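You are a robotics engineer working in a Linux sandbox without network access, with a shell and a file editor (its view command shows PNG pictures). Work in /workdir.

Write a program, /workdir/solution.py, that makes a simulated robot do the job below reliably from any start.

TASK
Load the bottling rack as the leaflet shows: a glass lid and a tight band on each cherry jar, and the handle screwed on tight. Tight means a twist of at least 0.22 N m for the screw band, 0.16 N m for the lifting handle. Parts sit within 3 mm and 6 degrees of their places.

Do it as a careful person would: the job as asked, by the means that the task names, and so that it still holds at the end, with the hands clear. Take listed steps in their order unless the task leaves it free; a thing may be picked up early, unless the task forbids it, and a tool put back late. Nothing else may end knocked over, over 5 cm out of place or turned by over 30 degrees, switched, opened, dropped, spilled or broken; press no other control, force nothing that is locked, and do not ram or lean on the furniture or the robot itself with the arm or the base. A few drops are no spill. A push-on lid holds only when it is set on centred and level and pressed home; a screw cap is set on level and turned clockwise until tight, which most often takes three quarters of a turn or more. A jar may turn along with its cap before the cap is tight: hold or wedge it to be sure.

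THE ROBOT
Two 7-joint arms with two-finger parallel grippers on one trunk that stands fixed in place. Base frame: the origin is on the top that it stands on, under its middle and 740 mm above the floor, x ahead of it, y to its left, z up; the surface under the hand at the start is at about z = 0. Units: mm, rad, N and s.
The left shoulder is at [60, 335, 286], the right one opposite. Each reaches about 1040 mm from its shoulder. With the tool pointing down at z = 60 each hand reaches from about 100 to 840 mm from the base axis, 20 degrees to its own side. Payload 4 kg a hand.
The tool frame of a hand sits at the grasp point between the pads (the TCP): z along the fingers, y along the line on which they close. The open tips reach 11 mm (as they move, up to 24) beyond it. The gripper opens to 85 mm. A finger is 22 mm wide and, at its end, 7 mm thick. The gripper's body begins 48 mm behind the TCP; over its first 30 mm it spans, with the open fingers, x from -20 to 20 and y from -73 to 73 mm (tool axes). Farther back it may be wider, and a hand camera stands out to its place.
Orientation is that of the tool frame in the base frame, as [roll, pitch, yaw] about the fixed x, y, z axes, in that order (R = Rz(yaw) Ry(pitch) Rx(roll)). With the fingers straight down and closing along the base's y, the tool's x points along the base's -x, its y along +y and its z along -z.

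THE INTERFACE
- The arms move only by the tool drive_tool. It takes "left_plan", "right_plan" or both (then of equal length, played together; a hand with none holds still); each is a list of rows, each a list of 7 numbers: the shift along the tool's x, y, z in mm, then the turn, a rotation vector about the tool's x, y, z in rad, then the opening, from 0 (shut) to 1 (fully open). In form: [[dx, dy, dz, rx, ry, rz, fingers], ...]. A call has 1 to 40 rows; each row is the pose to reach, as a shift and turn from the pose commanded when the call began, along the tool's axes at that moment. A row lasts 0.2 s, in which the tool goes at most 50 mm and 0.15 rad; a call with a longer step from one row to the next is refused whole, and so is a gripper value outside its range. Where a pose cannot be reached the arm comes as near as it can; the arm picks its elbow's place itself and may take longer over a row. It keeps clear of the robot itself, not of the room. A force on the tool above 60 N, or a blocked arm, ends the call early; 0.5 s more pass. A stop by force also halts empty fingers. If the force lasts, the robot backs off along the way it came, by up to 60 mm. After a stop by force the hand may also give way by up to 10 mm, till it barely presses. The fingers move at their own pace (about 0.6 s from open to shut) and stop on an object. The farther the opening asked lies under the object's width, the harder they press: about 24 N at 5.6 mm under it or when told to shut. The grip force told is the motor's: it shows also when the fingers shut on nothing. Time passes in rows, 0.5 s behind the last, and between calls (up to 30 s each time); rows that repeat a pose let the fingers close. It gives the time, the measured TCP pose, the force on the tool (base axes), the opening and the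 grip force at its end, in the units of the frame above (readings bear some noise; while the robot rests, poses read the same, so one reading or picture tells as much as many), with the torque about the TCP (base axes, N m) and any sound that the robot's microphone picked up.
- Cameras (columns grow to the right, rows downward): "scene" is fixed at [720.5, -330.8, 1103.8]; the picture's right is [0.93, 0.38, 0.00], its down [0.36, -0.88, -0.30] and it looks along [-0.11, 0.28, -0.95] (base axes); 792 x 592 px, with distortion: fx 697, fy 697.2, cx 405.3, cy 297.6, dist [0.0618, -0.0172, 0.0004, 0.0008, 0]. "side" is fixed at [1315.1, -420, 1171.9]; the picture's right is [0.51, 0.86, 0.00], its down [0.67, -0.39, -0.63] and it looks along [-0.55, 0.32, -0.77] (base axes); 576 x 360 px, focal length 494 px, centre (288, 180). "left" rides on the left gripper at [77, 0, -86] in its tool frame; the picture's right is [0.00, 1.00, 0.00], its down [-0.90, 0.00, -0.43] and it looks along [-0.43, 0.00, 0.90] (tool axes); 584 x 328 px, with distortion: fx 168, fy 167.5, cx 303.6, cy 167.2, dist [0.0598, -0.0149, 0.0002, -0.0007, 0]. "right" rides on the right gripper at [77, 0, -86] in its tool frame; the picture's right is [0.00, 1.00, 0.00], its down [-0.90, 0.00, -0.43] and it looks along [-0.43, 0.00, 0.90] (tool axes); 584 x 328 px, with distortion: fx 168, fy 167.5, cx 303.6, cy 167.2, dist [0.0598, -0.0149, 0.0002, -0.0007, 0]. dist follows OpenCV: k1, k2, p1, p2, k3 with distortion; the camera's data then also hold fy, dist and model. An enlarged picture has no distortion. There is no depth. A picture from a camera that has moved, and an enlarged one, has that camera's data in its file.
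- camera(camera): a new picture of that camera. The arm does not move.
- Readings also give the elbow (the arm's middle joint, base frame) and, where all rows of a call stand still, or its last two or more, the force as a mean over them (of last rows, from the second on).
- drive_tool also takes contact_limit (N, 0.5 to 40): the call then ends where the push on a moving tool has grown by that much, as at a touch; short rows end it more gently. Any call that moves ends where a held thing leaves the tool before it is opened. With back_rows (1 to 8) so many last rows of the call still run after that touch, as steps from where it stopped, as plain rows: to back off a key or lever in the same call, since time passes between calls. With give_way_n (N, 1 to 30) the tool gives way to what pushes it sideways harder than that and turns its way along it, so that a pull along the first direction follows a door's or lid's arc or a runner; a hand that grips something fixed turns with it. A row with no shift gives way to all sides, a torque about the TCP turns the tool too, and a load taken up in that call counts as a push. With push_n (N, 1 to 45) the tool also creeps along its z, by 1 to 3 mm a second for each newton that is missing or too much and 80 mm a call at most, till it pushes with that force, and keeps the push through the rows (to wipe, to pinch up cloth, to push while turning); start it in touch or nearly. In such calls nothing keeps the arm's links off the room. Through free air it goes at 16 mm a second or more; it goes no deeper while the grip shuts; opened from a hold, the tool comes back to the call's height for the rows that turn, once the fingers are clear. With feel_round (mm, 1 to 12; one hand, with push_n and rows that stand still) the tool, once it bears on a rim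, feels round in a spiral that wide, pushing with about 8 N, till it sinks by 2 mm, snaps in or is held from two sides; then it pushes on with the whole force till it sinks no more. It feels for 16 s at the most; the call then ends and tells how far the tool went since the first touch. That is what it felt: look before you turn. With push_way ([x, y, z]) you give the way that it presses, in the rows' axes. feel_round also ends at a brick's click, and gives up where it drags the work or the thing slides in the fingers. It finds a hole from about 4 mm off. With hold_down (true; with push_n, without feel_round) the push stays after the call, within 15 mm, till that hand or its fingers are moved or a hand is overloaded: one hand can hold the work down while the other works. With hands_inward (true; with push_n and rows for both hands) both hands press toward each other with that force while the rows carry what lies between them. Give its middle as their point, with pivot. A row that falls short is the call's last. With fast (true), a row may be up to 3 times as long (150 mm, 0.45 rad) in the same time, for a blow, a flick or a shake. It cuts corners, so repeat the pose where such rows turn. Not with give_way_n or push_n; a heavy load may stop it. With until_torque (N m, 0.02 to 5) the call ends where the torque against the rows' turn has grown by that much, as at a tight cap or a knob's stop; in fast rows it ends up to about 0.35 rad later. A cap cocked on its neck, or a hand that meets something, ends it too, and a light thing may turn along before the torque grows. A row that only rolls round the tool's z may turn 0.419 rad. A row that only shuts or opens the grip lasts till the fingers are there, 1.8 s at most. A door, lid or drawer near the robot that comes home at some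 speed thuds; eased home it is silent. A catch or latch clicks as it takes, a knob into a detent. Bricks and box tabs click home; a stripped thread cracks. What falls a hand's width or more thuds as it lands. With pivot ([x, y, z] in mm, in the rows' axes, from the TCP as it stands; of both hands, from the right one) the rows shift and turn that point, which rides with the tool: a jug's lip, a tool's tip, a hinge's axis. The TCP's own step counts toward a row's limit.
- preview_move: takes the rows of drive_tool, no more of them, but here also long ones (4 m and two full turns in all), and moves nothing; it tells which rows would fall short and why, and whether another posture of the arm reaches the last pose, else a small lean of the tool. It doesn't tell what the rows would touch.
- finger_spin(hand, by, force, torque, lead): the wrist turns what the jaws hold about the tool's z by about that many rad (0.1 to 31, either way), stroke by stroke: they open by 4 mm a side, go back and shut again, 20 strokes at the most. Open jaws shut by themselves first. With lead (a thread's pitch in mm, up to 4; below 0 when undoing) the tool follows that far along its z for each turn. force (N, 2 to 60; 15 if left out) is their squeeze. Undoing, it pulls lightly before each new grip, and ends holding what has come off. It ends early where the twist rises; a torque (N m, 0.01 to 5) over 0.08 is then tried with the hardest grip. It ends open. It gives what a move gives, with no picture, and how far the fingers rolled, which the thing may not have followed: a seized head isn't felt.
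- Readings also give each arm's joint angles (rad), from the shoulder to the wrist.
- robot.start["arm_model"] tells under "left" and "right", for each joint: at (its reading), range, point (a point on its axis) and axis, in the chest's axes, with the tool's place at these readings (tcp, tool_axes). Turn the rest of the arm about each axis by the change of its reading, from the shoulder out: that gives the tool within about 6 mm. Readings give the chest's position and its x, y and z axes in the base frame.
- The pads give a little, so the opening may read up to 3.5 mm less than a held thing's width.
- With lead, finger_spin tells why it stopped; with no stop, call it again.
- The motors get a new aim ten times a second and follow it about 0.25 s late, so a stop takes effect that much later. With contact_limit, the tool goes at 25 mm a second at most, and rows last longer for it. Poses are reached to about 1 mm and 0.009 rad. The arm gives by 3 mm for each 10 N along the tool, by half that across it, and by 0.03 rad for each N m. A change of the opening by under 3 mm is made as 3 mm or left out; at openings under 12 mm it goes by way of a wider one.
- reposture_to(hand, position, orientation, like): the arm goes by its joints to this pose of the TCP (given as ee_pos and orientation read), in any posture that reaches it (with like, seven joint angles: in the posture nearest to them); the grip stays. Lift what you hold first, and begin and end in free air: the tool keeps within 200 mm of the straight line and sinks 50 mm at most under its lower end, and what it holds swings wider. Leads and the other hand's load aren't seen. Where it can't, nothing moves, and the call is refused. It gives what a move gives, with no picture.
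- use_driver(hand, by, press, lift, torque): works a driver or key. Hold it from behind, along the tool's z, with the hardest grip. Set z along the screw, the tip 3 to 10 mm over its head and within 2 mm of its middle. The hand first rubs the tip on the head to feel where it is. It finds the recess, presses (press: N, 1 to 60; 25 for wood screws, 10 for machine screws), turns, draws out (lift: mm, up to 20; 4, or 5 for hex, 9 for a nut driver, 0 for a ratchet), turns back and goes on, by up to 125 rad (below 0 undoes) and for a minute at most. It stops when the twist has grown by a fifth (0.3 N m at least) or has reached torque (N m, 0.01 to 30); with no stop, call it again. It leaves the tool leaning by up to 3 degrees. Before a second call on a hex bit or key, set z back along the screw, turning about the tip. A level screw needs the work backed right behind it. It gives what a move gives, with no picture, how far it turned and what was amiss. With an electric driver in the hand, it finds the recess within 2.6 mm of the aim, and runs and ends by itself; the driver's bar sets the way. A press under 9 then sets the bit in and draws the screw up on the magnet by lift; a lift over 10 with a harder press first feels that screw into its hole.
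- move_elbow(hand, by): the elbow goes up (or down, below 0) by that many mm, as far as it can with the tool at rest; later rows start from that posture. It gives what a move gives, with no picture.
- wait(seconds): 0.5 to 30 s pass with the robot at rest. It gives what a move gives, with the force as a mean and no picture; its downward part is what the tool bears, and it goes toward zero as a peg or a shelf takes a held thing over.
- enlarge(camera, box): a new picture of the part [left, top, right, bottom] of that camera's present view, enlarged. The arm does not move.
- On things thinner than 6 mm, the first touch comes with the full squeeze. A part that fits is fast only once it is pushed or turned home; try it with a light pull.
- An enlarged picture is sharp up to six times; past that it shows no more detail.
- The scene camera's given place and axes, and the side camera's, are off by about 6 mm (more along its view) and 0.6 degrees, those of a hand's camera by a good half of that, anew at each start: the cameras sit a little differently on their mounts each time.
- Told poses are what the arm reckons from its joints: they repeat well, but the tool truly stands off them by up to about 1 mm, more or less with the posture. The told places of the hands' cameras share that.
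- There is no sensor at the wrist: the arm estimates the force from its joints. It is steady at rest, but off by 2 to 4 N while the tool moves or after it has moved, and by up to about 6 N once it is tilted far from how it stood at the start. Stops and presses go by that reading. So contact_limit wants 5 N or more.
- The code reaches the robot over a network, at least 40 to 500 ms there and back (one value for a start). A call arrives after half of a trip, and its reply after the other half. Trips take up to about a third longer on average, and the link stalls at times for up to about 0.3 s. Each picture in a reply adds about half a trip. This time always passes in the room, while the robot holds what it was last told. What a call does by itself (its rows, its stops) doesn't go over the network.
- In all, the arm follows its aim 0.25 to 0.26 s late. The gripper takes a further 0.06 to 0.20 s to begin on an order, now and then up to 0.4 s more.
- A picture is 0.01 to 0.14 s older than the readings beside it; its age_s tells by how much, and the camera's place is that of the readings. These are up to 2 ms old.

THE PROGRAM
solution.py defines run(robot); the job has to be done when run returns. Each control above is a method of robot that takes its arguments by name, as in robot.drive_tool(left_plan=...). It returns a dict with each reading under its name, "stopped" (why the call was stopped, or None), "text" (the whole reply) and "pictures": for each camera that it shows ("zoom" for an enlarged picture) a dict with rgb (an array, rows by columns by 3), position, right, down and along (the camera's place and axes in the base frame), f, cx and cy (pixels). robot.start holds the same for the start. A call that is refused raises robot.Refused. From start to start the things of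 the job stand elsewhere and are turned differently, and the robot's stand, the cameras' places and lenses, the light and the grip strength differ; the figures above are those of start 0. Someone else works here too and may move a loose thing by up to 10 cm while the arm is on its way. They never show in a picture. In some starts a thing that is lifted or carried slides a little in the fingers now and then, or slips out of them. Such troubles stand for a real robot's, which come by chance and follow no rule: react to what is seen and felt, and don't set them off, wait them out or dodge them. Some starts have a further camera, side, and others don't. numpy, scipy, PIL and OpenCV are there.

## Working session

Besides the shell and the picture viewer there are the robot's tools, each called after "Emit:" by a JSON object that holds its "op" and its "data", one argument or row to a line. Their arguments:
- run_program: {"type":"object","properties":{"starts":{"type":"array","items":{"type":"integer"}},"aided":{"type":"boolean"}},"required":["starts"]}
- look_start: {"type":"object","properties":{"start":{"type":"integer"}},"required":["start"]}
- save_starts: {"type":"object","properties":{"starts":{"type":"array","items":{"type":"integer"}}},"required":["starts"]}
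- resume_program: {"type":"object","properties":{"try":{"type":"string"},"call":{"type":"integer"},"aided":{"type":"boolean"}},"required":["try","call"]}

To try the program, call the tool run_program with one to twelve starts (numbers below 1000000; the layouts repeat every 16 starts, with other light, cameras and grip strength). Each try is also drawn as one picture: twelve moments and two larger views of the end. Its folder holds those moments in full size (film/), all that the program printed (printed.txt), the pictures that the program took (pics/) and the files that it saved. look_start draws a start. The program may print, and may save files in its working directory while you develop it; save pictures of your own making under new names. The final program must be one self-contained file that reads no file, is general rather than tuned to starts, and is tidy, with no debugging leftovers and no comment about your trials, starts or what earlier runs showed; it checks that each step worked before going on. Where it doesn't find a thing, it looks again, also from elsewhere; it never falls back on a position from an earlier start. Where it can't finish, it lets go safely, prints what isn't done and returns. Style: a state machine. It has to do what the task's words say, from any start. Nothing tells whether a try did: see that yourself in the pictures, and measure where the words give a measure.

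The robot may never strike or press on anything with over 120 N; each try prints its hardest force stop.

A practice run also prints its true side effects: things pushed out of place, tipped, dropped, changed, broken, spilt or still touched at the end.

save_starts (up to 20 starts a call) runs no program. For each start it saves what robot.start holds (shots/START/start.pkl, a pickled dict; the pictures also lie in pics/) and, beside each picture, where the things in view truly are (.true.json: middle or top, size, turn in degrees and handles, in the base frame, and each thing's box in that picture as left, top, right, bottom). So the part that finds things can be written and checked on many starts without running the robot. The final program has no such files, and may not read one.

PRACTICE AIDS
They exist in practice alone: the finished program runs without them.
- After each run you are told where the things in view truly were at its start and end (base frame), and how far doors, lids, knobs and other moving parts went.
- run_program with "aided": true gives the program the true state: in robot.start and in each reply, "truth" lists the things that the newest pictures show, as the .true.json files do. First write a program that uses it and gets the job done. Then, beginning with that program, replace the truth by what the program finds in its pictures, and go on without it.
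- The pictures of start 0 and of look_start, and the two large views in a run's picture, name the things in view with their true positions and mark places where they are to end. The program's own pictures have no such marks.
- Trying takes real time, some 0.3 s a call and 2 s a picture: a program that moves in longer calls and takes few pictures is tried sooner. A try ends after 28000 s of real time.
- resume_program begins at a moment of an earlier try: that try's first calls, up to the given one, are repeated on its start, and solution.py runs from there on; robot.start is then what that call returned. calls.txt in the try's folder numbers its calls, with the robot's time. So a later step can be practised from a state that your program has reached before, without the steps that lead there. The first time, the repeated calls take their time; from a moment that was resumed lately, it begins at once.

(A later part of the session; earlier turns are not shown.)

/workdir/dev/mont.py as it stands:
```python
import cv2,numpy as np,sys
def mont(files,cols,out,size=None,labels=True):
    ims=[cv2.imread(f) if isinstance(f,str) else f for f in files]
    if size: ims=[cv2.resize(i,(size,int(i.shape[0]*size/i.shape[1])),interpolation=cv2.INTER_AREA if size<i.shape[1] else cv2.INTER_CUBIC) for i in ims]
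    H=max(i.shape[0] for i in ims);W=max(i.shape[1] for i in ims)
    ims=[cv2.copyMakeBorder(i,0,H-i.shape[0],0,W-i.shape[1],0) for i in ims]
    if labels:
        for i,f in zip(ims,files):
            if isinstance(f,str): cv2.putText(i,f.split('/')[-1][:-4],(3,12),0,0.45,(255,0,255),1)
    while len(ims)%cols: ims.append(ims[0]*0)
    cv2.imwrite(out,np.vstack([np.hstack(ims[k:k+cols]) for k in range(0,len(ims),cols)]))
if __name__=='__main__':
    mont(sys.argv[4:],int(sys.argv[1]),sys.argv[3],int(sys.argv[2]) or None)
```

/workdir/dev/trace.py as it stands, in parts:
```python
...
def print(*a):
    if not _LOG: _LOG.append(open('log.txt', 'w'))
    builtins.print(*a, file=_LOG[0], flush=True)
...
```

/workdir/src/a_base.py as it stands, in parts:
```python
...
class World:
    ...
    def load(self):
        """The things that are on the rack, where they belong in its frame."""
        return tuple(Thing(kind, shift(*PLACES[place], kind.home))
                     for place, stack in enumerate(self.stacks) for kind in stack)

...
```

```bash
cd /workdir && cat src/e_job.py dev/trace.py dev/truth_things.py dev/record.py dev/sum.py
```

```text
# ------------------------------------------------------------------------------- the job

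class State(Enum):
    SURVEY = auto()
    SEARCH = auto()
    CHOOSE = auto()
    APPROACH = auto()
    GRASP = auto()
    CARRY = auto()
    SET_DOWN = auto()
    TIGHTEN = auto()
    LET_GO = auto()
    RECOVER = auto()
    INSPECT = auto()
    FINISH = auto()


class Job:
    """The state machine: each state is a method that gives the next state."""
    SETBACKS = 30
    MOVES = 70
    SEARCHES = 3

    def __init__(self, robot):
        self.link = Link(robot)
        self.arms = [Arm(self.link, side) for side in ("right", "left")]
        self.world = World()
        self.planner = Planner(self.world, self.arms)
        self.eyes = Eyes(self.link, self.arms, self.world)
        self.plan = None
        self.at_work = False    # the hand is down at a thing
        self.holding = False    # and carries it
        self.in_doubt = False   # things may have moved since the last survey
        self.tight = set()      # the places where a band or the handle has come tight
        self.count = Counter()

    def run(self):
        state = State.SURVEY
        while state is not State.FINISH:
            try:
                state = getattr(self, state.name.lower())()
            except Setback as setback:
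                print(f"{state.name.lower()}: {setback}")
                self.count["setbacks"] += 1
                state = State.RECOVER
            if self.count["setbacks"] > self.SETBACKS or self.count["moves"] > self.MOVES:
                state = State.FINISH
        self.finish()

    # Moves that several states share.

    def go(self, arm, goal, opening=None):
        """Take the empty hand to a pose."""
        path, _ = self.planner.travel(arm, arm.joints, goal, self.planner.terrain())
        if path is None:
            raise Setback(f"the {arm.side} arm has no way to its next pose")
        arm.move(path, opening=opening)

    def park(self, arm):
        """Take an empty hand aside and bring its arm into the rest posture."""
        if arm.resting:
            return
        pose, terrain = arm.pose, self.planner.terrain()
        inward = arm.shoulder[:2] + (pose[:2, 3] - arm.shoulder[:2]) * 400 / norm(
            pose[:2, 3] - arm.shoulder[:2])
        for goal in (arm.rest, upright((*inward, arm.rest[2, 3]), heading(pose)) @ FLIP):
            path, _ = self.planner.travel(arm, arm.joints, goal, terrain)
            if path and arm.can_follow(path):
                arm.move(path, opening=FULL_OPENING)
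                break
        else:
            arm.move([shift(z=max(0, arm.rest[2, 3] - pose[2, 3])) @ pose])
        if not arm.resting:
            arm.reset_posture()

    def take_turn(self, arm):
        """Clear the table for one arm."""
        for other in self.arms:
            if other is not arm:
                self.park(other)

    def views(self, arm, point, height, angles):
        """Take the hand in turn to those poses over a point that it can reach."""
        bearing = np.arctan2(*(point[:2] - arm.shoulder[:2])[::-1])
        for angle in angles:
            goal = upright((*point[:2], height), bearing + angle) @ FLIP @ shift(x=-25)
            path, _ = self.planner.travel(arm, arm.joints, goal, self.planner.terrain())
            if path and arm.can_follow(path):
                arm.move(path, opening=FULL_OPENING)
                yield

    def calibrate(self, arm):
        """Find how the hand's camera sits, from views of the rack all round."""
        self.take_turn(arm)
        self.eyes.calibrate(arm, self.views(arm, self.world.rack.pose[:3, 3], 190, (-1.9, 0, 1.9)))

    def grips(self):
        return abs(self.plan.arm.width - self.plan.kind.width + 0.5) < 3.5

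    def check_hold(self):
        if not self.grips():
            raise Setback(f"the {self.plan.kind.name} is not in the fingers")

    def is_slack(self, place):
        stack = self.world.stacks[place]
        return bool(stack and stack[-1].pitch) and place not in self.tight

    def free_hand(self):
        """Lower what the working hand holds till it bears, open and draw back."""
        plan, holding, self.holding = self.plan, self.holding, False
        if plan is None or not self.at_work:
            return
        arm = plan.arm
        if holding and arm.width > 5:
            arm.feel_to(shift(z=-130) @ arm.pose, 8)
        if arm.width < plan.kind.width + PLAY - 2:
            arm.grip(plan.kind.width + PLAY)
        self.at_work = False
        arm.move([drawn_back(arm.pose, plan.kind)], step=25)

    # The states.

    def survey(self):
        """With both arms aside, find everything on the table."""
        for arm in self.arms:
            if self.world.rack is None and arm.pose[2, 3] < arm.rest[2, 3] - 40:
                arm.move([shift(z=arm.rest[2, 3] - arm.pose[2, 3]) @ arm.pose])
            self.park(arm)
        self.eyes.survey()
        self.in_doubt = False
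        return State.CHOOSE if self.eyes.sees_all else State.SEARCH

    def search(self):
        """Look for what the scene camera misses with the hands, from places over the table."""
        self.count["searches"] += 1
        for arm in self.arms:
            if not self.eyes.sees_all:
                self.eyes.search(arm)
        for arm, distance in itertools.product(self.arms, (300, 600)):
            if not self.eyes.sees_all and self.count["searches"] <= self.SEARCHES:
                self.take_turn(arm)
                point = np.array([distance, arm.shoulder[1] / 3, 0])
                for _ in self.views(arm, point, 330, (0,)):
                    self.eyes.search(arm)
        if not self.eyes.rack_seen:
            raise Setback("the rack is not in sight")
        return State.CHOOSE

    def choose(self):
        """Plan the next move that the leaflet asks for."""
        world, planner = self.world, self.planner
        kind, places = world.next_step()
        if self.in_doubt:
            return State.SURVEY
        if kind is None:
            return State.INSPECT
        if not any(world.stacks) and not world.is_flat(world.rack.pose):
            self.plan = planner.staging(world.rack, [])
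            if self.plan:
                return State.APPROACH
        busy = [arm for arm in self.arms if not arm.resting]
        parts = [thing for thing in world.loose if thing.kind is kind]
        parts.sort(key=lambda thing: apart(thing.pose, world.rack.pose) + sum(
            min(200, 100 * arm.strain(thing.pose @ hold_on(kind, 0))) for arm in busy))
        for thing in parts:
            self.plan = planner.fitting(thing, places) or planner.staging(thing, places)
            if self.plan:
                return State.APPROACH
        raise Setback(f"no {kind.name} can be reached" if parts else f"no {kind.name} is in sight")

    def approach(self):
        """Go before the thing and look where exactly it is."""
        plan, arm = self.plan, self.plan.arm
        if not self.planner.has_the_table(arm):
            self.take_turn(arm)
            return State.CHOOSE
        if not self.eyes.cameras[arm].calibrated:
            self.calibrate(arm)
            return State.CHOOSE
        self.count["moves"] += 1
        self.go(arm, drawn_back(plan.grasp, plan.kind), opening=plan.kind.width + PLAY)
        planned, was_flat = plan.grasp, tilt(plan.thing.pose) <= FLAT
        self.eyes.look_at(arm, plan.thing, 16)
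        terrain = self.planner.terrain(without=plan.thing)
        if (norm(plan.grasp[:3, 3] - planned[:3, 3]) > 20 or tilt(inv(planned) @ plan.grasp) > 0.2
                or was_flat != (tilt(plan.thing.pose) <= FLAT)
                or self.planner.hand_cost(arm, plan.grasp, plan.kind, terrain) == np.inf):
            return State.CHOOSE
        return State.GRASP

    def grasp(self):
        plan, arm = self.plan, self.plan.arm
        over = plan.grasp @ shift(z=-(plan.kind.height - plan.kind.tip + 8))
        self.at_work = True
        arm.move([over], step=25)
        self.eyes.look_at(arm, plan.thing, 4)
        for _ in range(2):
            left = arm.feel_to(plan.grasp, 9)
            if left < 2:
                break
        else:
            raise Setback(f"the fingers met something {left:.0f} mm before the grasp")
        arm.grip(0)
        self.check_hold()
        self.holding = True
        return State.CARRY

    def carry(self):
        plan, arm = self.plan, self.plan.arm
        path = self.planner.carry(plan, arm.joints, self.planner.terrain(without=plan.thing))
        if path is None:
            raise Setback(f"there is no way to carry the {plan.kind.name}")
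        arm.move(path, step=30)
        self.check_hold()
        return State.SET_DOWN

    def aim(self):
        """Look how the thing sits in the hand and where its seat is, and hover over that."""
        plan, arm = self.plan, self.plan.arm
        for _ in range(3):
            if plan.kind is not RACK:
                plan.hold = self.eyes.look_in_hand(arm, plan.kind, plan.hold)
            if plan.place is not None:
                held = Thing(plan.kind, arm.pose @ inv(plan.hold))
                seat = self.eyes.look_at_seat(arm, held, plan.place)
                angle = heading(held.pose) - heading(seat)
                if not plan.kind.round:
                    angle -= wrapped(angle, TAU / plan.kind.sides)
                plan.goal = seat @ turn(z=angle)
            error = inv(arm.pose) @ plan.hover
            arm.move([plan.hover], step=15)
            self.check_hold()
            if plan.place is None or norm(error[:3, 3]) < 5 and tilt(error) < 0.06:
                return

    def set_down(self):
        """Lower the thing till it bears, and make sure that it went in."""
        plan, arm = self.plan, self.plan.arm
        for _ in range(3):
            self.aim()
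            if plan.place is None:
                arm.feel_to(shift(z=-4) @ plan.release, 12 if plan.kind is RACK else 7)
                return State.LET_GO
            for limit in (8, 8, 12):
                proud = arm.feel_to(plan.goal @ shift(z=-5) @ plan.hold, limit) - 5
                if proud < 2:
                    break
            self.check_hold()
            if proud < 2.5:
                return State.TIGHTEN if plan.kind.pitch else State.LET_GO
            print(f"the {plan.kind.name} stands {proud:.0f} mm proud of its seat")
            arm.move([plan.hover], step=15)
        raise Setback(f"the {plan.kind.name} doesn't go into its seat")

    def regrip(self, axis, turned):
        """Open, roll back as far as the wrist goes and take the part again, centred."""
        plan, arm, kind = self.plan, self.plan.arm, self.plan.kind
        arm.grip(FULL_OPENING if kind is HANDLE else kind.width + PLAY)
        depth = min(kind.pitch * turned / TAU, kind.seat - kind.home)
        angle = heading(inv(axis) @ arm.pose)
        centred = axis @ shift(z=-depth) @ hold_on(kind, angle)
        arm.move([centred])
        back = arm.room_to_roll(-1)
        if kind is HANDLE:
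            back -= back % np.pi
        if back:
            arm.roll(-back)
        arm.move([centred @ turn(z=-back)])
        arm.grip(0)
        self.check_hold()

    def tighten(self):
        """Turn a band or the handle clockwise, stroke by stroke, till it is tight."""
        plan, arm, kind = self.plan, self.plan.arm, self.plan.kind
        axis, start = plan.goal, arm.pose
        self.holding = False
        self.world.loose.remove(plan.thing)
        self.world.stacks[plan.place].append(kind)
        arm.move([axis @ shift(z=-kind.pitch * angle / TAU) @ turn(z=-angle) @ inv(axis) @ start
                  for angle in np.linspace(0, FIRST_TURN, 8)[1:]])
        turned = FIRST_TURN
        free_run = (kind.seat - kind.home) / kind.pitch * TAU - 0.7
        while turned < free_run:
            self.regrip(axis, turned)
            stroke = min(arm.room_to_roll(1), free_run - turned + 0.01)
            if stroke < 0.01:
                raise Setback("the wrist has no room to turn")
            turned += arm.roll(stroke, kind.pitch)[0]
        tight = self.twist_band() if kind is BAND else self.twist_handle(axis, turned)
        if not tight:
            raise Setback(f"the {kind.name} doesn't come tight")
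        self.tight.add(plan.place)
        return State.LET_GO

    def twist_band(self):
        arm = self.plan.arm
        for _ in range(2):
            reply = self.link.call("finger_spin", hand=arm.side, by=5.0, force=30, torque=0.33,
                                   lead=1.5)
            arm.opening = min(arm.width / FULL_OPENING, 1.0)
            if "rose to the torque" in (reply["stopped"] or ""):
                return True
        return False

    def twist_handle(self, axis, turned):
        arm, limit = self.plan.arm, turned + 2 * TAU
        while turned < limit:
            if arm.room_to_roll(1) < 1.2:
                self.regrip(axis, turned)
            slack = arm.twist
            angle, stopped = arm.roll(min(arm.room_to_roll(1) - 0.3, 2), HANDLE.pitch, rate=0.07,
                                      until_torque=0.4)
            turned += angle
            for _ in range(5 if stopped else 0):
                if arm.twist - slack > 0.5 and arm.twist > 0.45:
                    return True
                turned += arm.roll(0.03)[0]
        return False

    def let_go(self):
        """Open, draw back and look whether the thing stands as it should."""
        plan, arm, world = self.plan, self.plan.arm, self.world
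        plan.thing.pose = arm.pose @ inv(plan.hold)
        self.holding = False
        self.free_hand()
        if plan.place is None:
            position = plan.thing.pose[:3, 3]
            plan.thing.pose = upright((*position[:2], world.ground(position)),
                                      heading(plan.thing.pose))
            self.eyes.look_at(arm, plan.thing, 16)
            if plan.kind is RACK:
                self.calibrate(arm)
            return State.CHOOSE
        if plan.thing in world.loose:
            world.loose.remove(plan.thing)
            world.stacks[plan.place].append(plan.kind)
        if not self.eyes.sits_right(arm, plan.place):
            raise Setback(f"the {plan.kind.name} doesn't sit in its place")
        return State.CHOOSE

    def recover(self):
        """Take back what is held, free the hand and look at everything anew."""
        plan, self.in_doubt = self.plan, True
        if self.holding and self.grips() and plan.goal is not plan.thing.pose:
            plan.goal, plan.place = plan.thing.pose, None
            return State.CARRY
        self.free_hand()
        return State.SURVEY

    def inspect(self):
        """With the hands clear, look the whole rack over."""
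        for arm in self.arms:
            self.park(arm)
        self.eyes.survey()
        return State.FINISH if self.world.next_step()[0] is None else State.CHOOSE

    def finish(self):
        """Leave the hands empty and clear, and tell how far the job got."""
        for step in (self.free_hand, *(partial(self.park, arm) for arm in self.arms)):
            try:
                step()
            except Setback as setback:
                print(f"finish: {setback}")
        fitted = Counter(kind for stack in self.world.stacks for kind in stack)
        lacking = [f"{kind.count - fitted[kind]} x {kind.name} not fitted" for kind in PARTS
                   if fitted[kind] < kind.count]
        lacking += [f"the {stack[-1].name} at place {place + 1} is not tight"
                    for place, stack in enumerate(self.world.stacks) if self.is_slack(place)]
        print("Not done: " + "; ".join(lacking) if lacking else "The rack is loaded.")


def run(robot):
    Job(robot).run()

# ---- development only: tracing
import builtins, time as _time, traceback
_LOG = []
def print(*a):
    if not _LOG: _LOG.append(open('log.txt', 'w'))
    builtins.print(*a, file=_LOG[0], flush=True)
def _traced(name):
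    f = getattr(Job, name)
    def g(self, *a, **k):
        c = _time.process_time(); t = self.link.readings['t']
        try:
            return f(self, *a, **k)
        finally:
            p = self.plan
            s = ''
            if p and name == 'choose':
                s = '%s %s at %s tilt %.0f -> %s %s pitch %.0f cost %.1f' % (p.arm.side, p.kind.name, p.thing.pose[:3, 3].round(), np.degrees(tilt(p.thing.pose)), p.place, p.goal[:3, 3].round(), np.degrees(tilt(p.hold @ FLIP)), p.cost)
            elif p: s = 'z %.1f w %.1f F %s Tz %.2f q %s' % (p.arm.pose[2, 3], p.arm.width, p.arm.reading('wrist_force').round(), p.arm.twist, p.arm.joints.round(1))
            print('[%.0f +%.0f cpu %.1f] %s' % (t, self.link.readings['t'] - t, _time.process_time() - c, name), s)
    setattr(Job, name, g)
for _s in State:
    _traced(_s.name.lower())
_call = Link.call
def _logged(self, name, **k):
    r = _call(self, name, **k)
    for l in r.get('text', '').split('\n'):
        if l.startswith('sound') or 'thud' in l or 'crack' in l or 'click' in l or 'out of reach' in l or (name == 'preview_move' and 'short' in l) or l.startswith('fingers rolled'):
            print('    |', name, l[:200])
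    if r.get('stopped') and 'as much as was asked' not in r['stopped']: print('    |', name, 'stopped:', r['stopped'])
    if 'truth' in r: _watch(self, r['truth'])
    return r
_seen = {}
def _watch(link, truth):
    tools = [np.array(link.readings[s + '_ee_pos']) for s in ('left', 'right')]
    for t in truth:
        old = _seen.get(t['name'], [])
        c = np.array(t['centre'])
        if _seen.get('init') and min([norm(c - o) for o in old] + [999]) > 6 and min(norm(c - p) for p in tools) > 75:
            print('    * t %.0f' % link.readings['t'], t['name'], 'now at', t['centre'], 'tilt', t['tilt'], 'tools', [p.round() for p in tools])
        _seen.setdefault(t['name'], []).append(c) if min([norm(c - o) for o in old] + [999]) > 1 else None
    _seen['init'] = True
Link.call = _logged
_run = run
def run(robot):
    np.set_printoptions(suppress=True, linewidth=200)
    try:
        _run(robot)
    except Exception:
        print(traceback.format_exc()); builtins.print('CRASH')
    builtins.print(open('log.txt').read().strip().split('\n')[-2][:100])

# ---- development only: eyes that read the truth, and record the pictures that real eyes would take
import pickle, builtins, time as _time
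NAMES = {'cherry jar': JAR, 'glass seal lid': LID, 'screw band': BAND, 'lifting handle': HANDLE,
         'bottling rack': RACK, 'bottling board': BOARD, 'bottling rack leaflet': LEAFLET}
RECORD = []


def true_things(truth):
    out = []
    board = [t for t in truth if t['name'] == 'bottling board']
    if board:
        true_things.board = upright((*board[0]['centre'][:2], 0), np.radians(board[0]['yaw']))
    B = true_things.board
    for t in truth:
        kind = NAMES.get(t['name'])
        if kind is None: continue
        c = np.array(t['centre'], float)
        if 'pose' in t:
            out.append(Thing(kind, t['pose'].copy())); continue
        if kind in (BOARD, LEAFLET):
            out.append(Thing(kind, upright((c[0], c[1], 0), np.radians(t['yaw'])))); continue
        l = carried(inv(B), c)[:2]; k = np.argmax(np.abs(l) - BOARD_HALF)
        o = B[:3, k] * np.sign(l[k]); ax = np.cross(UP, o) * np.radians(t['tilt'] if t['tilt'] > 1 else 0)
        R = turn(*ax); yaw = np.radians(t['yaw'])
        xs = [(R @ turn(z=a))[:2, 0] for a in yaw + np.linspace(-.3, .3, 61)]
        a = yaw + np.linspace(-.3, .3, 61)[np.argmin([abs(wrapped(np.arctan2(x[1], x[0]) - yaw)) for x in xs])]
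        if kind in (LID, BAND): a = heading(B)
        P = shift(*c) @ R @ turn(z=a) @ shift(z=-kind.height / 2)
        if t['tilt'] <= 1:
            for z in (0, 10):
                if abs(P[2, 3] - z) < 1.1: P[2, 3] = z
        out.append(Thing(kind, P))
    return out



# ---- development only: records pictures and compares what is found with the truth
import pickle
_REC = []; _CTX = {}
def _truth(link):
    try: return true_things(link.readings['truth']) if 'truth' in link.readings else None
    except Exception: return None
def _err(link, kind, pose):
    T = _truth(link); T = [t for t in T or [] if t.kind is kind]
    if not T: return ''
    t = min(T, key=lambda t: norm(middle(kind, t.pose) - middle(kind, pose)))
    h = 0 if kind.round else np.degrees(wrapped(heading(pose) - heading(t.pose), TAU / max(kind.sides, 2)))
    return 'err %s tilt %.0f/%.0f yaw %.1f' % ((middle(kind, pose) - middle(kind, t.pose)).round(1), np.degrees(tilt(pose)), np.degrees(tilt(t.pose)), h)
_enl = Camera.enlarged
def _enlarged(self, centre, share):
    p = _enl(self, centre, share); w = _CTX['eyes'].world; d = self.link.readings['pictures']['zoom']
    _REC.append(dict(_CTX['meta'], cam=self.name, t=self.link.readings['t'], truth=self.link.readings.get('truth'), pic={k: v for k, v in d.items() if k != 'rgb'}, tool=self.carrier,
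                     width=self.arm.width if self.arm else None, mount=self.mount.pose, screens=p.screens, stacks=[[k.name for k in s] for s in w.stacks],
                     world=[(t.kind.name, t.pose.copy()) for t in [w.board, w.leaflet, w.rack] + w.loose if t]))
    pickle.dump(_REC, open('record.pkl', 'wb')); return p
Camera.enlarged = _enlarged
_SC = []
def _scored(owner, name):
    f = getattr(owner, name) if owner else globals()[name]
    def g(*a, **k):
        r = f(*a, **k); _SC.append('%.2f' % r[0]); return r
    setattr(owner, name, g) if owner else globals().__setitem__(name, g)
_scored(Finder, 'near'); _scored(Finder, 'seated'); _scored(None, 'find_in_hand'); _scored(None, 'fitted')
def _watched(name, tag, meta, report):
    f = getattr(Eyes, name)
    def g(self, *a):
        _CTX.update(eyes=self, meta=dict(meta(self, *a), tag=tag)); _SC.clear()
        try: r = f(self, *a)
        except Setback: print('    ~', tag, 'FAILED', _SC[-2:]); raise
        print('    ~', tag, report(self, self.scene.link, r, *a)); return r
    setattr(Eyes, name, g)
def _world(e, L, r, *a):
    w = e.world; T = _truth(L); s = 'stacks %s loose %s' % ([len(x) for x in w.stacks], ' '.join(t.kind.name[0] + ('%.0f' % np.degrees(tilt(t.pose)) if tilt(t.pose) > FLAT else '') for t in w.loose))
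    if w.rack: s += ' rack %s %.0f' % (w.rack.pose[:3, 3].round(1), np.degrees(heading(w.rack.pose)))
    if w.board: s += ' board %s' % w.board.pose[:2, 3].round(1)
    return s + (' NO LEAFLET' if not w.leaflet else '')
_watched('survey', 'survey', lambda e: {}, _world)
_watched('search', 'search', lambda e, arm: {}, _world)
_watched('calibrate', 'calib', lambda e, arm, v: {}, lambda e, L, r, arm, v: _err(L, RACK, e.world.rack.pose) + ' ' + _world(e, L, r))
_watched('look_at', 'look', lambda e, arm, t, reach: dict(kind=t.kind.name, guess=t.pose.copy(), reach=reach), lambda e, L, r, arm, t, reach: '%s %s moved %.1f tilt %.0f %s' % (t.kind.name, _SC[-1], norm(t.pose[:3, 3] - _CTX['meta']['guess'][:3, 3]), np.degrees(tilt(t.pose)), _err(L, t.kind, t.pose)))
_watched('look_in_hand', 'held', lambda e, arm, k, hold: dict(kind=k.name, guess=arm.pose @ inv(hold)), lambda e, L, r, arm, k, hold: '%s slid %s %.0f %s' % (_SC[-1], ((inv(r) - inv(hold))[:3, 3]).round(1), np.degrees(tilt(r @ inv(hold))), _err(L, k, arm.pose @ inv(r))))
_watched('look_at_seat', 'seat', lambda e, arm, held, place: dict(kind=held.kind.name, place=place, guess=held.pose), lambda e, L, r, arm, held, place: '%s jar %s %s' % (_SC, (inv(e.world.seat(place, 0)) @ r)[:2, 3].round(1), _err(L, JAR, r @ shift(z=JAR.home - held.kind.seat)) if held.kind.round else _err(L, RACK, e.world.rack.pose)))
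_watched('sits_right', 'placed', lambda e, arm, place: dict(kind=e.world.stacks[place][-1].name, place=place), lambda e, L, r, arm, place: '%s %s' % (r, _SC[-1]))
_park = Job.park
def _parked(self, arm):
    was = arm.resting; _park(self, arm)
    if not was and self.world.rack and 0 < sum(map(len, self.world.stacks)) < 13 and 'truth' in self.link.readings:
        _CTX['meta'] = dict(tag='stacks'); self.eyes.scene.close_up(middle(RACK, self.world.rack.pose), 150)
Job.park = _parked
"""Summary of runs: usage sum.py NNN"""
import sys, glob, re
for d in sorted(glob.glob(f'/workdir/runs/{sys.argv[1]}_start*'), key=lambda d: int(d.split('start')[1])):
    L = open(d + '/log.txt').read().split('\n')
    print('==', d.split('_')[-1], L[-2][:14], 'moves', sum('] grasp' in l for l in L), 'staged', sum('] let_go' in l for l in L) - sum('~ placed' in l for l in L), '|', L[-3][:110])
    n = 0
    for i, l in enumerate(L[:-3]):
        m = re.search(r'slid \[(.*?)\] (\d+)', l); e = re.search(r'err \[(.*?)\]', l)
        odd = (l and not l.startswith(('[', '    ~', '    |', '    * ')) or 'FAILED' in l or 'placed False' in l or '~ search' in l or 'NO LEAF' in l
               or l.startswith('    |') and not re.search('rolled|rose to the torque|torque against|fall short', l) or l.startswith('    * ') and 'leaflet' not in l
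               or m and (max(abs(float(x)) for x in m[1].split()) > 3 or int(m[2]) > 4) or e and max(abs(float(x)) for x in e[1].split()) > 2.2)
        if odd and n < int((sys.argv + [8])[2]): print('  ', i + 1, l.strip()[:150]); n += 1
```

```bash
cd /workdir && ls runs/ | tail -12; awk 'NR<=60' runs/015_start14/log.txt | cut -c1-190; echo ...; grep -n "choose" runs/015_start14/log.txt | wc -l; ls -la runs/015_start14
```

```text
012_start8
012_start9
013_start0
014_start0
015_start1
015_start12
015_start13
015_start14
015_start2
015_start31
015_start6
015_start7
    ~ survey stacks [0, 0, 0, 0, 0] loose j j j j b b b b l l l l h rack [384.   12.9  10. ] 87 board [432.4 -22.2]
[0 +24 cpu 22.7] survey 
[24 +0 cpu 0.1] choose left jar at [240. -84.  10.] tilt 0 -> 3 [429.  53.  17.] pitch 0 cost 2.0
    ~ calib err [-0.2 -1.1  0. ] tilt 0/0 yaw 0.4 stacks [0, 0, 0, 0, 0] loose j j j j b b b b l l l l h rack [384.8  11.9  10. ] 86 board [430.3 -25. ]
[24 +50 cpu 3.4] approach z 190.0 w 85.0 F [-0.  3.  0.] Tz 0.17 q [ 0.8  0.5  0.   1.6 -0.   1.  -1.9]
[74 +0 cpu 0.1] choose left jar at [239. -86.  10.] tilt 0 -> 3 [430.  52.  17.] pitch 0 cost 0.3
    ~ look jar 1.25 moved 0.8 tilt 0 err [-0.9 -1.1 -0.2] tilt 0/0 yaw 0.1
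[74 +7 cpu 0.2] approach z 147.3 w 62.4 F [2. 1. 0.] Tz 0.10 q [ 1.2  0.5 -0.   1.7  0.   0.9 -2.2]
    ~ look jar 1.24 moved 0.5 tilt 0 err [-0.7 -0.7 -0. ] tilt 0/0 yaw 0.1
[81 +8 cpu 0.2] grasp z 68.7 w 49.9 F [0. 2. 1.] Tz 0.09 q [ 1.1  0.6 -0.   1.8  0.   0.7 -2.2]
[89 +4 cpu 0.0] carry z 100.1 w 49.9 F [-1.  1. -1.] Tz 0.06 q [ 0.7  0.6  0.1  1.8 -0.1  0.8 -2.1]
    ~ held 0.62 slid [0.  0.1 0.4] 0 err [ 0.  -1.6  0.7] tilt 0/0 yaw -0.5
    ~ seat ['0.80'] jar [0. 0.] err [ 0.  -1.2  0. ] tilt 0/0 yaw 0.5
[93 +6 cpu 0.6] set_down z 75.9 w 49.9 F [ 0.  1. -1.] Tz 0.20 q [ 0.7  0.7  0.1  1.8 -0.1  0.7 -2.1]
    ~ placed True 1.05
[99 +4 cpu 0.1] let_go z 155.7 w 62.4 F [1. 2. 0.] Tz 0.11 q [ 0.7  0.5  0.1  1.7 -0.1  0.9 -2.1]
[102 +0 cpu 0.1] choose left jar at [129. -86.  10.] tilt 0 -> 2 [425. -34.  17.] pitch 0 cost 0.5
    ~ look jar 1.25 moved 1.3 tilt 0 err [-1.  -0.9 -0.4] tilt 0/0 yaw -0.0
[102 +5 cpu 0.2] approach z 147.8 w 62.4 F [ 0.  1. -0.] Tz 0.01 q [ 1.4  0.5 -0.   1.8  0.   0.9 -2.5]
    ~ look jar 1.18 moved 0.1 tilt 0 err [-1.1 -0.8 -0.4] tilt 0/0 yaw 0.2
[107 +8 cpu 0.1] grasp z 67.5 w 49.9 F [1. 1. 0.] Tz 0.08 q [ 1.4  0.6 -0.   1.9  0.   0.6 -2.5]
[116 +4 cpu 0.0] carry z 102.3 w 49.9 F [-1.  3. -2.] Tz 0.14 q [ 0.8  0.7  0.1  1.6 -0.1  0.9 -2.2]
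    ~ held 0.61 slid [-0.  -0.1 -0.6] 0 err [-0.5 -1.5 -0.1] tilt 1/0 yaw -0.3
    ~ seat ['0.92'] jar [ 0. -0.] err [-0.3 -1.   0. ] tilt 0/0 yaw 0.3
[120 +6 cpu 0.6] set_down z 75.1 w 49.9 F [-0.  2. -2.] Tz 0.14 q [ 0.8  0.7  0.1  1.6 -0.1  0.8 -2.2]
    ~ placed True 1.08
[126 +4 cpu 0.1] let_go z 155.1 w 62.4 F [0. 1. 1.] Tz 0.09 q [ 0.8  0.6  0.1  1.5 -0.1  1.  -2.2]
[130 +0 cpu 0.1] choose right jar at [215.  60.  10.] tilt 0 -> 1 [339. -28.  17.] pitch 0 cost 1.6
[130 +9 cpu 0.1] approach z 359.4 w 85.0 F [ 2.  2. -1.] Tz -0.06 q [-0.6  0.  -0.   1.7  0.   1.5  0. ]
[139 +0 cpu 0.1] choose right jar at [215.  60.  10.] tilt 0 -> 1 [339. -28.  17.] pitch 0 cost 1.6
[139 +6 cpu 0.0] approach z 359.4 w 85.0 F [ 2.  2. -1.] Tz -0.05 q [-0.6  0.  -0.   1.7  0.   1.5  0. ]
[144 +0 cpu 0.1] choose right jar at [215.  60.  10.] tilt 0 -> 1 [339. -28.  17.] pitch 0 cost 1.6
[144 +5 cpu 0.0] approach z 359.4 w 85.0 F [ 2.  2. -1.] Tz -0.05 q [-0.6  0.  -0.   1.7  0.   1.5  0. ]
[150 +0 cpu 0.1] choose right jar at [215.  60.  10.] tilt 0 -> 1 [339. -28.  17.] pitch 0 cost 1.6
[150 +6 cpu 0.0] approach z 359.4 w 85.0 F [ 2.  2. -1.] Tz -0.06 q [-0.6  0.  -0.   1.7  0.   1.5  0. ]
[155 +0 cpu 0.1] choose right jar at [215.  60.  10.] tilt 0 -> 1 [339. -28.  17.] pitch 0 cost 1.6
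[155 +5 cpu 0.0] approach z 359.4 w 85.0 F [ 2.  2. -1.] Tz -0.06 q [-0.6  0.  -0.   1.7  0.   1.5  0. ]
[161 +0 cpu 0.1] choose right jar at [215.  60.  10.] tilt 0 -> 1 [339. -28.  17.] pitch 0 cost 1.6
[161 +5 cpu 0.0] approach z 359.4 w 85.0 F [ 2.  2. -1.] Tz -0.06 q [-0.6  0.  -0.   1.7  0.   1.5  0. ]
[166 +0 cpu 0.1] choose right jar at [215.  60.  10.] tilt 0 -> 1 [339. -28.  17.] pitch 0 cost 1.6
[166 +5 cpu 0.0] approach z 359.4 w 85.0 F [ 2.  2. -1.] Tz -0.06 q [-0.6  0.  -0.   1.7  0.   1.5  0. ]
[172 +0 cpu 0.1] choose right jar at [215.  60.  10.] tilt 0 -> 1 [339. -28.  17.] pitch 0 cost 1.6
[172 +5 cpu 0.0] approach z 359.4 w 85.0 F [ 2.  2. -1.] Tz -0.06 q [-0.6  0.  -0.   1.7  0.   1.5  0. ]
[177 +0 cpu 0.1] choose right jar at [215.  60.  10.] tilt 0 -> 1 [339. -28.  17.] pitch 0 cost 1.6
[177 +5 cpu 0.0] approach z 359.4 w 85.0 F [ 2.  2. -1.] Tz -0.06 q [-0.6  0.  -0.   1.7  0.   1.5  0. ]
[182 +0 cpu 0.1] choose right jar at [215.  60.  10.] tilt 0 -> 1 [339. -28.  17.] pitch 0 cost 1.6
[182 +5 cpu 0.0] approach z 359.4 w 85.0 F [ 2.  2. -1.] Tz -0.06 q [-0.6  0.  -0.   1.7  0.   1.5  0. ]
[188 +0 cpu 0.1] choose right jar at [215.  60.  10.] tilt 0 -> 1 [339. -28.  17.] pitch 0 cost 1.6
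[188 +5 cpu 0.0] approach z 359.4 w 85.0 F [ 2.  2. -1.] Tz -0.06 q [-0.6  0.  -0.   1.7  0.   1.5  0. ]
[193 +0 cpu 0.1] choose right jar at [215.  60.  10.] tilt 0 -> 1 [339. -28.  17.] pitch 0 cost 1.6
[193 +5 cpu 0.0] approach z 359.4 w 85.0 F [ 2.  2. -1.] Tz -0.06 q [-0.6  0.  -0.   1.7  0.   1.5  0. ]
[198 +0 cpu 0.1] choose right jar at [215.  60.  10.] tilt 0 -> 1 [339. -28.  17.] pitch 0 cost 1.6
[198 +5 cpu 0.0] approach z 359.4 w 85.0 F [ 2.  2. -1.] Tz -0.06 q [-0.6  0.  -0.   1.7  0.   1.5  0. ]
[204 +0 cpu 0.1] choose right jar at [215.  60.  10.] tilt 0 -> 1 [339. -28.  17.] pitch 0 cost 1.6
[204 +5 cpu 0.0] approach z 359.4 w 85.0 F [ 1.  2. -1.] Tz -0.06 q [-0.6  0.  -0.   1.7  0.   1.5  0. ]
[209 +0 cpu 0.1] choose right jar at [215.  60.  10.] tilt 0 -> 1 [339. -28.  17.] pitch 0 cost 1.6
[209 +5 cpu 0.0] approach z 359.4 w 85.0 F [ 2.  2. -1.] Tz -0.06 q [-0.6  0.  -0.   1.7  0.   1.5  0. ]
[214 +0 cpu 0.1] choose right jar at [215.  60.  10.] tilt 0 -> 1 [339. -28.  17.] pitch 0 cost 1.6
[214 +5 cpu 0.0] approach z 359.4 w 85.0 F [ 2.  2. -1.] Tz -0.05 q [-0.6  0.  -0.   1.7  0.   1.5  0. ]
[220 +0 cpu 0.1] choose right jar at [215.  60.  10.] tilt 0 -> 1 [339. -28.  17.] pitch 0 cost 1.6
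...
5283
total 76288
drwxr-xr-x  3 agent agent     4096 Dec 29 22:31 .
drwxr-xr-x 43 agent agent     4096 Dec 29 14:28 ..
-rw-r--r--  1 agent agent   558247 Jan  1  1970 calls.txt
drwxr-xr-x  2 agent agent     4096 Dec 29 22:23 film
-rw-r--r--  1 agent agent  1119141 Jan  1  1970 film.png
-rw-r--r--  1 agent agent  1099626 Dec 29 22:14 log.txt
-rw-r--r--  1 agent agent        0 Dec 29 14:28 printed.txt
-rw-r--r--  1 agent agent 75210638 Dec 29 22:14 record.pkl
-rw-r--r--  1 agent agent   103666 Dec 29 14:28 solution.py
```

```bash
cd /workdir && cat dev/lab.py dev/data.py
```

```text
"""Loads the program's parts and the recorded data, for experiments."""
import sys, time, pickle; sys.path.insert(0, '/workdir/dev')
import os
for _f in ('src/a_base.py', 'src/c_motion.py', 'src/b_vision.py', 'src/b_find.py', 'src/b_eyes.py'):
    if os.path.exists('/workdir/' + _f): exec(compile(open('/workdir/' + _f).read(), _f, 'exec'))
_t = open('/workdir/dev/truth_eyes.py').read(); exec(_t[:_t.index('class Eyes')])
from data import *
from mont import mont
np.set_printoptions(suppress=True, linewidth=200, precision=2)
def start_truth(run):
    s = int(run.split('start')[1]) % 16
    import json
    t = json.load(open(f'/workdir/shots/{s}/pics/000_scene.true.json'))
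    return true_things(t if isinstance(t, list) else t['things'])
def draw(p, sightings, zoom=1, box=None):
    im = cv2.resize(p.rgb[:, :, ::-1].clip(0, 255).astype(np.uint8), None, fx=zoom, fy=zoom, interpolation=cv2.INTER_CUBIC)
    allp = []
    for s in sightings:
        if not len(s.lines): continue
        px, w = p.lines(carried(s.thing.pose, s.lines)); c = s.misfit(1.0)[1]; allp.append(px)
        for u, k in zip(px, c):
            cv2.circle(im, (int(((u.real + .5) * zoom - .5) * 16), int(((u.imag + .5) * zoom - .5) * 16)), 14, (0, 255, 0) if k > .4 else (255, 0, 255), -1, cv2.LINE_AA, 4)
    if box and allp:
        a = np.concatenate(allp) * zoom; c = complex(a.real.min() + a.real.max(), a.imag.min() + a.imag.max()) / 2; h = max(np.ptp(a.real), np.ptp(a.imag)) * .65
        M = np.array([[box / 2 / h, 0, box / 2 - c.real * box / 2 / h], [0, box / 2 / h, box / 2 - c.imag * box / 2 / h]])
        im = cv2.warpAffine(im, M, (box, box))
    return im
def label(im, text):
    cv2.putText(im, text, (3, 13), 0, .45, (0, 0, 0), 3); cv2.putText(im, text, (3, 13), 0, .45, (255, 255, 255), 1); return im
def twist(P): return np.r_[P[:3, 3], np.degrees(rotation_vector(P))]
KINDS = {k.name: k for k in (JAR, LID, BAND, HANDLE, RACK)}
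def screens(tool, width): return [planes(carried(tool, corners(*b)), 1.0) for b in hand_boxes(width)[:6]]
def true_near(r, kind, pose):
    return min((t for t in true_things(r['truth']) if t.kind is kind), key=lambda t: norm(t.pose[:3, 3] - pose[:3, 3]))
def close_looks(kind, tags=('look', 'held', 'placed'), runs=RUNS, fallen=False):
    cal = pickle.load(open('/tmp/cal.pkl', 'rb'))
    for run in runs:
        start_truth(run)
        for i, r in enumerate(records(run)):
            if r['tag'] in tags and r.get('kind') == kind.name and (run.endswith('11') and i > 17) == fallen:
                g = r['guess'] if 'guess' in r else [t for t in true_things(r['truth']) if t.kind is RACK][0].pose @ shift(*PLACES[r['place']], kind.home)
                t = true_near(r, kind, g)
                if kind in (LID, BAND): t.pose = t.pose @ turn(z=heading(g) - heading(t.pose))
                yield r, Picture.of(pic(r), r['tool'], Mount(cal[run, r['cam']][0]), screens(r['tool'], r['width'])), t

def fitted_true(r):
    T = true_things(r['truth']); rack = [t for t in T if t.kind is RACK][0]
    return [Thing(KINDS[k], rack.pose @ shift(*PLACES[i], KINDS[k].home)) for i, st in enumerate(r['stacks']) for k in st]
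def true_world(run):
    w = World()
    for t in start_truth(run):
        if t.kind in (BOARD, LEAFLET, RACK): setattr(w, t.kind.name, t)
    return w
def error(kind, true, pose):
    d = middle(kind, pose) - middle(kind, true); h = 0 if kind in (LID, BAND) else np.degrees(wrapped(heading(pose) - heading(true), TAU / kind.sides))
    return np.r_[d, np.degrees(tilt(inv(true) @ pose)), h]
import json
def shot(s, cam='scene'):
    """An undistorted start picture with the true things of that start."""
    st = pickle.load(open(f'/workdir/shots/{s}/start.pkl', 'rb')); d = st['pictures'].get(cam)
    th = {}
    for c in st['pictures']:
        for t in json.load(open(f'/workdir/shots/{s}/pics/000_{c}.true.json'))['things']: th[(t['name'], tuple(t['centre']))] = t
    return st, (undist(d) if d else None), true_things(list(th.values()))
def undist(d):
    rgb = d['rgb']
    if 'dist' in d: rgb = cv2.undistort(rgb, np.array([[d['f'], 0, d['cx'] - .5], [0, d['f'], d['cy'] - .5], [0, 0, 1]]), np.array(d['dist']))
    return dict(d, rgb=rgb)

def told(data):
    axes = np.column_stack([data[axis] for axis in ("right", "down", "along")])
    return shift(*data["position"]) @ turn(*rotation_vector(axes))
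def scene_pic(d): return Picture.of(d, shift(), Mount(told(d)), [])
def panorama(run, which=0):
    R = records(run); k = [i for i, r in enumerate(R) if r['tag'] == 'survey'][which]
    return Picture.levelled([scene_pic(undist(pic(r))) for r in R[k:k + 7]], 2 / 3), R[k]
def show(im, path='/tmp/m.png'): cv2.imwrite(path, im[..., ::-1].clip(0, 255).astype(np.uint8) if im.ndim == 3 else (im / im.max() * 255).clip(0, 255).astype(np.uint8))
def arm_screens(st):
    import types
    L = Link(types.SimpleNamespace(start=st))
    return [planes(s) for h in ('left', 'right') for s in Arm(L, h).solids()]
def shown(r):
    """A picture recorded by the real eyes."""
    return Picture.of(pic(r), r['tool'], Mount(r['mount']), r['screens'])
def believed(r):
    w = World(stacks=[[KINDS[k] for k in s] for s in r['stacks']])
    for n, p in r['world']:
        if n in ('board', 'leaflet', 'rack'): setattr(w, n, Thing({'board': BOARD, 'leaflet': LEAFLET, 'rack': RACK}[n], p))
        else: w.loose.append(Thing(KINDS[n], p))
    return w
def overviews(run):
    R = [r for r in records(run) if r['tag'] in ('survey', 'search')]
    for k in range(0, len(R) - 8, 9): yield Picture.levelled([shown(r) for r in R[k:k + 9]], 2 / 3), R[k]
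def bare_eyes(w):
    e = Eyes.__new__(Eyes); e.world, e.finder, e.rack_seen = w, Finder(w), False; return e
"""Access to the recorded pictures."""
import pickle, glob, json, cv2, numpy as np
def records(run):
    R = pickle.load(open(f'/workdir/runs/{run}/record.pkl', 'rb'))
    files = sorted((f for f in glob.glob(f'/workdir/runs/{run}/pics/*.png') if not f.split('/')[-1].startswith('000_')), key=lambda f: int(f.split('/')[-1].split('_')[0]))
    assert len(files) == len(R), (len(files), len(R))
    for r, f in zip(R, files):
        r['file'] = f; r['run'] = run
    return R
def pic(r):
    return dict(r['pic'], rgb=cv2.imread(r['file'])[:, :, ::-1].copy())
RUNS = ['012_start%d' % s for s in (0, 3, 4, 5, 8, 9, 11, 15)]
```

```bash
cd /workdir && grep -n "" runs/015_start14/calls.txt | sed -n 85,112p | cut -c1-220; python3 - <<'E'
import pickle
st=pickle.load(open('/workdir/shots/14/start.pkl','rb'))
print({k:v for k,v in st.items() if k not in('pictures','text','arm_model')})
E
python3 - <<'E'
import pickle, numpy as np
np.set_printoptions(suppress=True,precision=2,linewidth=200)
for s in range(32):
    st=pickle.load(open(f'/workdir/shots/{s}/start.pkl','rb'))
    print(s, st['left_ee_pos'], st['left_joint angles'], st['right_joint angles'], list(st['pictures']))
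E
```

```text
85:85 169.5 s drive_tool
86:86 171.5 s reposture_to
87:87 172.0 s enlarge
88:88 172.8 s preview_move
89:89 174.9 s drive_tool
90:90 176.9 s reposture_to
91:91 177.3 s enlarge
92:92 178.1 s preview_move
93:93 180.3 s drive_tool
94:94 182.3 s reposture_to
95:95 182.7 s enlarge
96:96 183.5 s preview_move
97:97 185.6 s drive_tool
98:98 187.6 s reposture_to
99:99 188.0 s enlarge
100:100 188.8 s preview_move
101:101 191.0 s drive_tool
102:102 193.0 s reposture_to
103:103 193.5 s enlarge
104:104 194.2 s preview_move
105:105 196.4 s drive_tool
106:106 198.4 s reposture_to
107:107 198.8 s enlarge
108:108 199.6 s preview_move
109:109 201.7 s drive_tool
110:110 203.7 s reposture_to
111:111 204.2 s enlarge
112:112 204.9 s preview_move
{'stopped': None, 't': 0.0, 'left_ee_pos': [417.0, 192.3, 347.5], 'left_orientation': [-3.14, 0.002, 3.138], 'left_wrist_force': [0.0, 0.0, 0.0], 'left_ft_torque': [0.0, 0.0, 0.0], 'left_grip_width': 85.0, 'left_gripper_force': 0.1, 'left_joint angles': [-0.449, 0.347, -1.136, 1.515, 0.314, 1.478, 2.452], 'left_elbow': [180.0, 398.0, 684.2], 'right_ee_pos': [489.9, -234.8, 316.3], 'right_orientation': [-3.141, 0.0, -3.141], 'right_wrist_force': [0.0, 0.0, 0.0], 'right_ft_torque': [0.0, 0.0, 0.0], 'right_grip_width': 85.0, 'right_gripper_force': 0.1, 'right_joint angles': [-0.438, 0.517, -1.079, 1.419, 0.454, 1.47, 2.513], 'right_elbow': [240.2, -423.9, 654.1], 'chest position': [-0.0, -0.0, 285.7], 'chest axes': [[1.0, 0.0004, 0.0], [-0.0004, 1.0, 0.0], [0.0, 0.0, 1.0]]}
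0 [438.3, 140.7, 312.2] [-0.061, 0.37, -0.754, 1.492, 0.255, 1.379, 2.435] [-0.553, 0.576, -1.215, 1.532, 0.545, 1.412, 2.447] ['scene', 'right', 'left', 'side']
1 [429.4, 164.5, 309.4] [-0.093, 0.311, -0.689, 1.557, 0.201, 1.346, 2.522] [-0.417, 0.52, -1.011, 1.503, 0.445, 1.361, 2.517] ['scene', 'right', 'left', 'side']
2 [441.2, 129.4, 330.3] [0.162, 0.326, -0.454, 1.424, 0.141, 1.424, 2.524] [-0.281, 0.543, -0.925, 1.433, 0.435, 1.379, 2.485] ['scene', 'right', 'left', 'side']
3 [443.1, 121.0, 333.8] [0.215, 0.332, -0.405, 1.398, 0.127, 1.438, 2.524] [-0.202, 0.304, -0.799, 1.574, 0.222, 1.356, 2.522] ['scene', 'right', 'left', 'side']
4 [494.7, 226.4, 302.0] [-0.459, 0.611, -1.222, 1.433, 0.572, 1.489, 2.393] [-0.339, 0.319, -1.002, 1.463, 0.269, 1.504, 2.484] ['scene', 'right', 'left', 'side']
5 [417.1, 193.8, 355.6] [-0.145, 0.218, -0.641, 1.501, 0.131, 1.463, 2.642] [-0.714, 0.656, -1.454, 1.573, 0.654, 1.497, 2.374] ['scene', 'right', 'left', 'side']
6 [435.1, 148.6, 323.3] [-0.096, 0.353, -0.775, 1.482, 0.246, 1.408, 2.454] [-0.688, 0.71, -1.447, 1.627, 0.705, 1.447, 2.314] ['scene', 'right', 'left', 'side']
7 [426.2, 173.6, 306.5] [-0.113, 0.295, -0.684, 1.583, 0.19, 1.332, 2.545] [-0.45, 0.525, -1.033, 1.539, 0.461, 1.339, 2.512] ['scene', 'right', 'left', 'side']
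8 [394.2, 236.5, 330.8] [-0.763, 0.574, -1.67, 1.656, 0.571, 1.553, 2.204] [0.052, 0.37, -0.642, 1.429, 0.22, 1.415, 2.445] ['scene', 'right', 'left', 'side']
9 [433.2, 154.8, 302.8] [-0.044, 0.328, -0.658, 1.552, 0.204, 1.332, 2.503] [-0.147, 0.33, -0.775, 1.566, 0.236, 1.342, 2.487] ['scene', 'right', 'left', 'side']
10 [433.8, 152.1, 350.2] [-0.051, 0.314, -0.693, 1.419, 0.201, 1.478, 2.505] [-0.454, 0.555, -1.103, 1.492, 0.499, 1.398, 2.468] ['scene', 'right', 'left', 'side']
11 [422.8, 180.9, 281.2] [-0.248, 0.34, -0.859, 1.66, 0.269, 1.264, 2.478] [-0.112, 0.321, -0.768, 1.424, 0.222, 1.484, 2.491] ['scene', 'right', 'left', 'side']
12 [443.8, 120.9, 303.8] [0.054, 0.389, -0.651, 1.47, 0.237, 1.363, 2.423] [-0.328, 0.588, -0.991, 1.506, 0.501, 1.318, 2.433] ['scene', 'right', 'left', 'side']
13 [427.8, 168.1, 322.4] [-0.026, 0.278, -0.583, 1.534, 0.154, 1.377, 2.573] [-0.529, 0.59, -1.19, 1.55, 0.553, 1.381, 2.431] ['scene', 'right', 'left', 'side']
14 [417.0, 192.3, 347.5] [-0.449, 0.347, -1.136, 1.515, 0.314, 1.478, 2.452] [-0.438, 0.517, -1.079, 1.419, 0.454, 1.47, 2.513] ['scene', 'right', 'left', 'side']
15 [434.7, 148.1, 259.5] [-0.106, 0.408, -0.789, 1.635, 0.304, 1.223, 2.395] [-0.197, 0.332, -0.805, 1.632, 0.246, 1.285, 2.492] ['scene', 'right', 'left', 'side']
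16 [360.3, 107.9, 350.7] [0.284, 0.173, -0.422, 1.545, 0.072, 1.44, 2.431] [-0.579, 0.604, -1.237, 1.587, 0.579, 1.368, 2.419] ['scene', 'right', 'left', 'side']
17 [422.6, 181.5, 320.4] [-0.117, 0.262, -0.653, 1.569, 0.162, 1.365, 2.587] [-0.677, 0.316, -1.3, 1.559, 0.304, 1.497, 2.512] ['scene', 'right', 'left', 'side']
18 [434.6, 149.3, 330.4] [-0.063, 0.333, -0.719, 1.466, 0.22, 1.424, 2.48] [-0.583, 0.602, -1.339, 1.447, 0.585, 1.543, 2.416] ['scene', 'right', 'left', 'side']
19 [444.8, 115.6, 330.4] [0.169, 0.358, -0.496, 1.389, 0.169, 1.438, 2.48] [-0.548, 0.616, -1.215, 1.585, 0.586, 1.354, 2.403] ['scene', 'right', 'left', 'side']
20 [439.8, 132.2, 329.6] [0.161, 0.319, -0.449, 1.435, 0.14, 1.419, 2.534] [-0.396, 0.571, -1.086, 1.445, 0.504, 1.426, 2.447] ['scene', 'right', 'left', 'side']
21 [430.0, 163.4, 309.0] [0.038, 0.283, -0.508, 1.56, 0.141, 1.335, 2.578] [-0.506, 0.583, -1.152, 1.559, 0.541, 1.358, 2.438] ['scene', 'right', 'left', 'side']
22 [439.1, 137.4, 260.1] [0.005, 0.396, -0.658, 1.609, 0.255, 1.222, 2.431] [-0.131, 0.325, -0.766, 1.517, 0.227, 1.391, 2.492] ['scene', 'right', 'left', 'side']
23 [429.8, 163.1, 337.3] [-0.051, 0.288, -0.639, 1.482, 0.171, 1.428, 2.55] [-0.63, 0.548, -1.319, 1.435, 0.531, 1.557, 2.485] ['scene', 'right', 'left', 'side']
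24 [489.8, 391.6, 355.7] [0.529, 0.391, 1.031, 1.381, -0.333, 1.553, -2.669] [0.358, 0.168, -0.339, 1.534, 0.056, 1.449, 2.443] ['scene', 'right', 'left', 'side']
25 [437.2, 144.9, 340.2] [0.148, 0.291, -0.421, 1.435, 0.119, 1.44, 2.571] [-0.572, 0.361, -1.278, 1.515, 0.346, 1.52, 2.438] ['scene', 'right', 'left', 'side']
26 [420.8, 186.1, 337.1] [-0.038, 0.225, -0.529, 1.539, 0.117, 1.407, 2.641] [-0.236, 0.297, -0.843, 1.52, 0.222, 1.422, 2.524] ['scene', 'right', 'left', 'side']
27 [433.4, 153.5, 304.7] [-0.087, 0.346, -0.735, 1.543, 0.236, 1.346, 2.47] [-0.457, 0.548, -1.098, 1.497, 0.492, 1.395, 2.475] ['scene', 'right', 'left', 'side']
28 [436.8, 143.9, 275.4] [0.068, 0.346, -0.536, 1.595, 0.183, 1.25, 2.506] [-0.511, 0.468, -0.953, 1.656, 0.4, 1.229, 2.613] ['scene', 'right', 'left', 'side']
29 [416.7, 193.8, 271.4] [-0.105, 0.267, -0.593, 1.717, 0.159, 1.204, 2.613] [-0.403, 0.564, -1.094, 1.433, 0.499, 1.442, 2.452] ['scene', 'right', 'left', 'side']
30 [424.0, 178.0, 283.6] [-0.07, 0.29, -0.607, 1.653, 0.173, 1.253, 2.571] [-0.621, 0.635, -1.292, 1.625, 0.623, 1.361, 2.388] ['scene', 'right', 'left', 'side']
31 [400.2, 226.4, 311.1] [-0.646, 0.328, -1.237, 1.686, 0.318, 1.354, 2.498] [-0.428, 0.513, -1.056, 1.424, 0.445, 1.457, 2.52] ['scene', 'right', 'left', 'side']
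```

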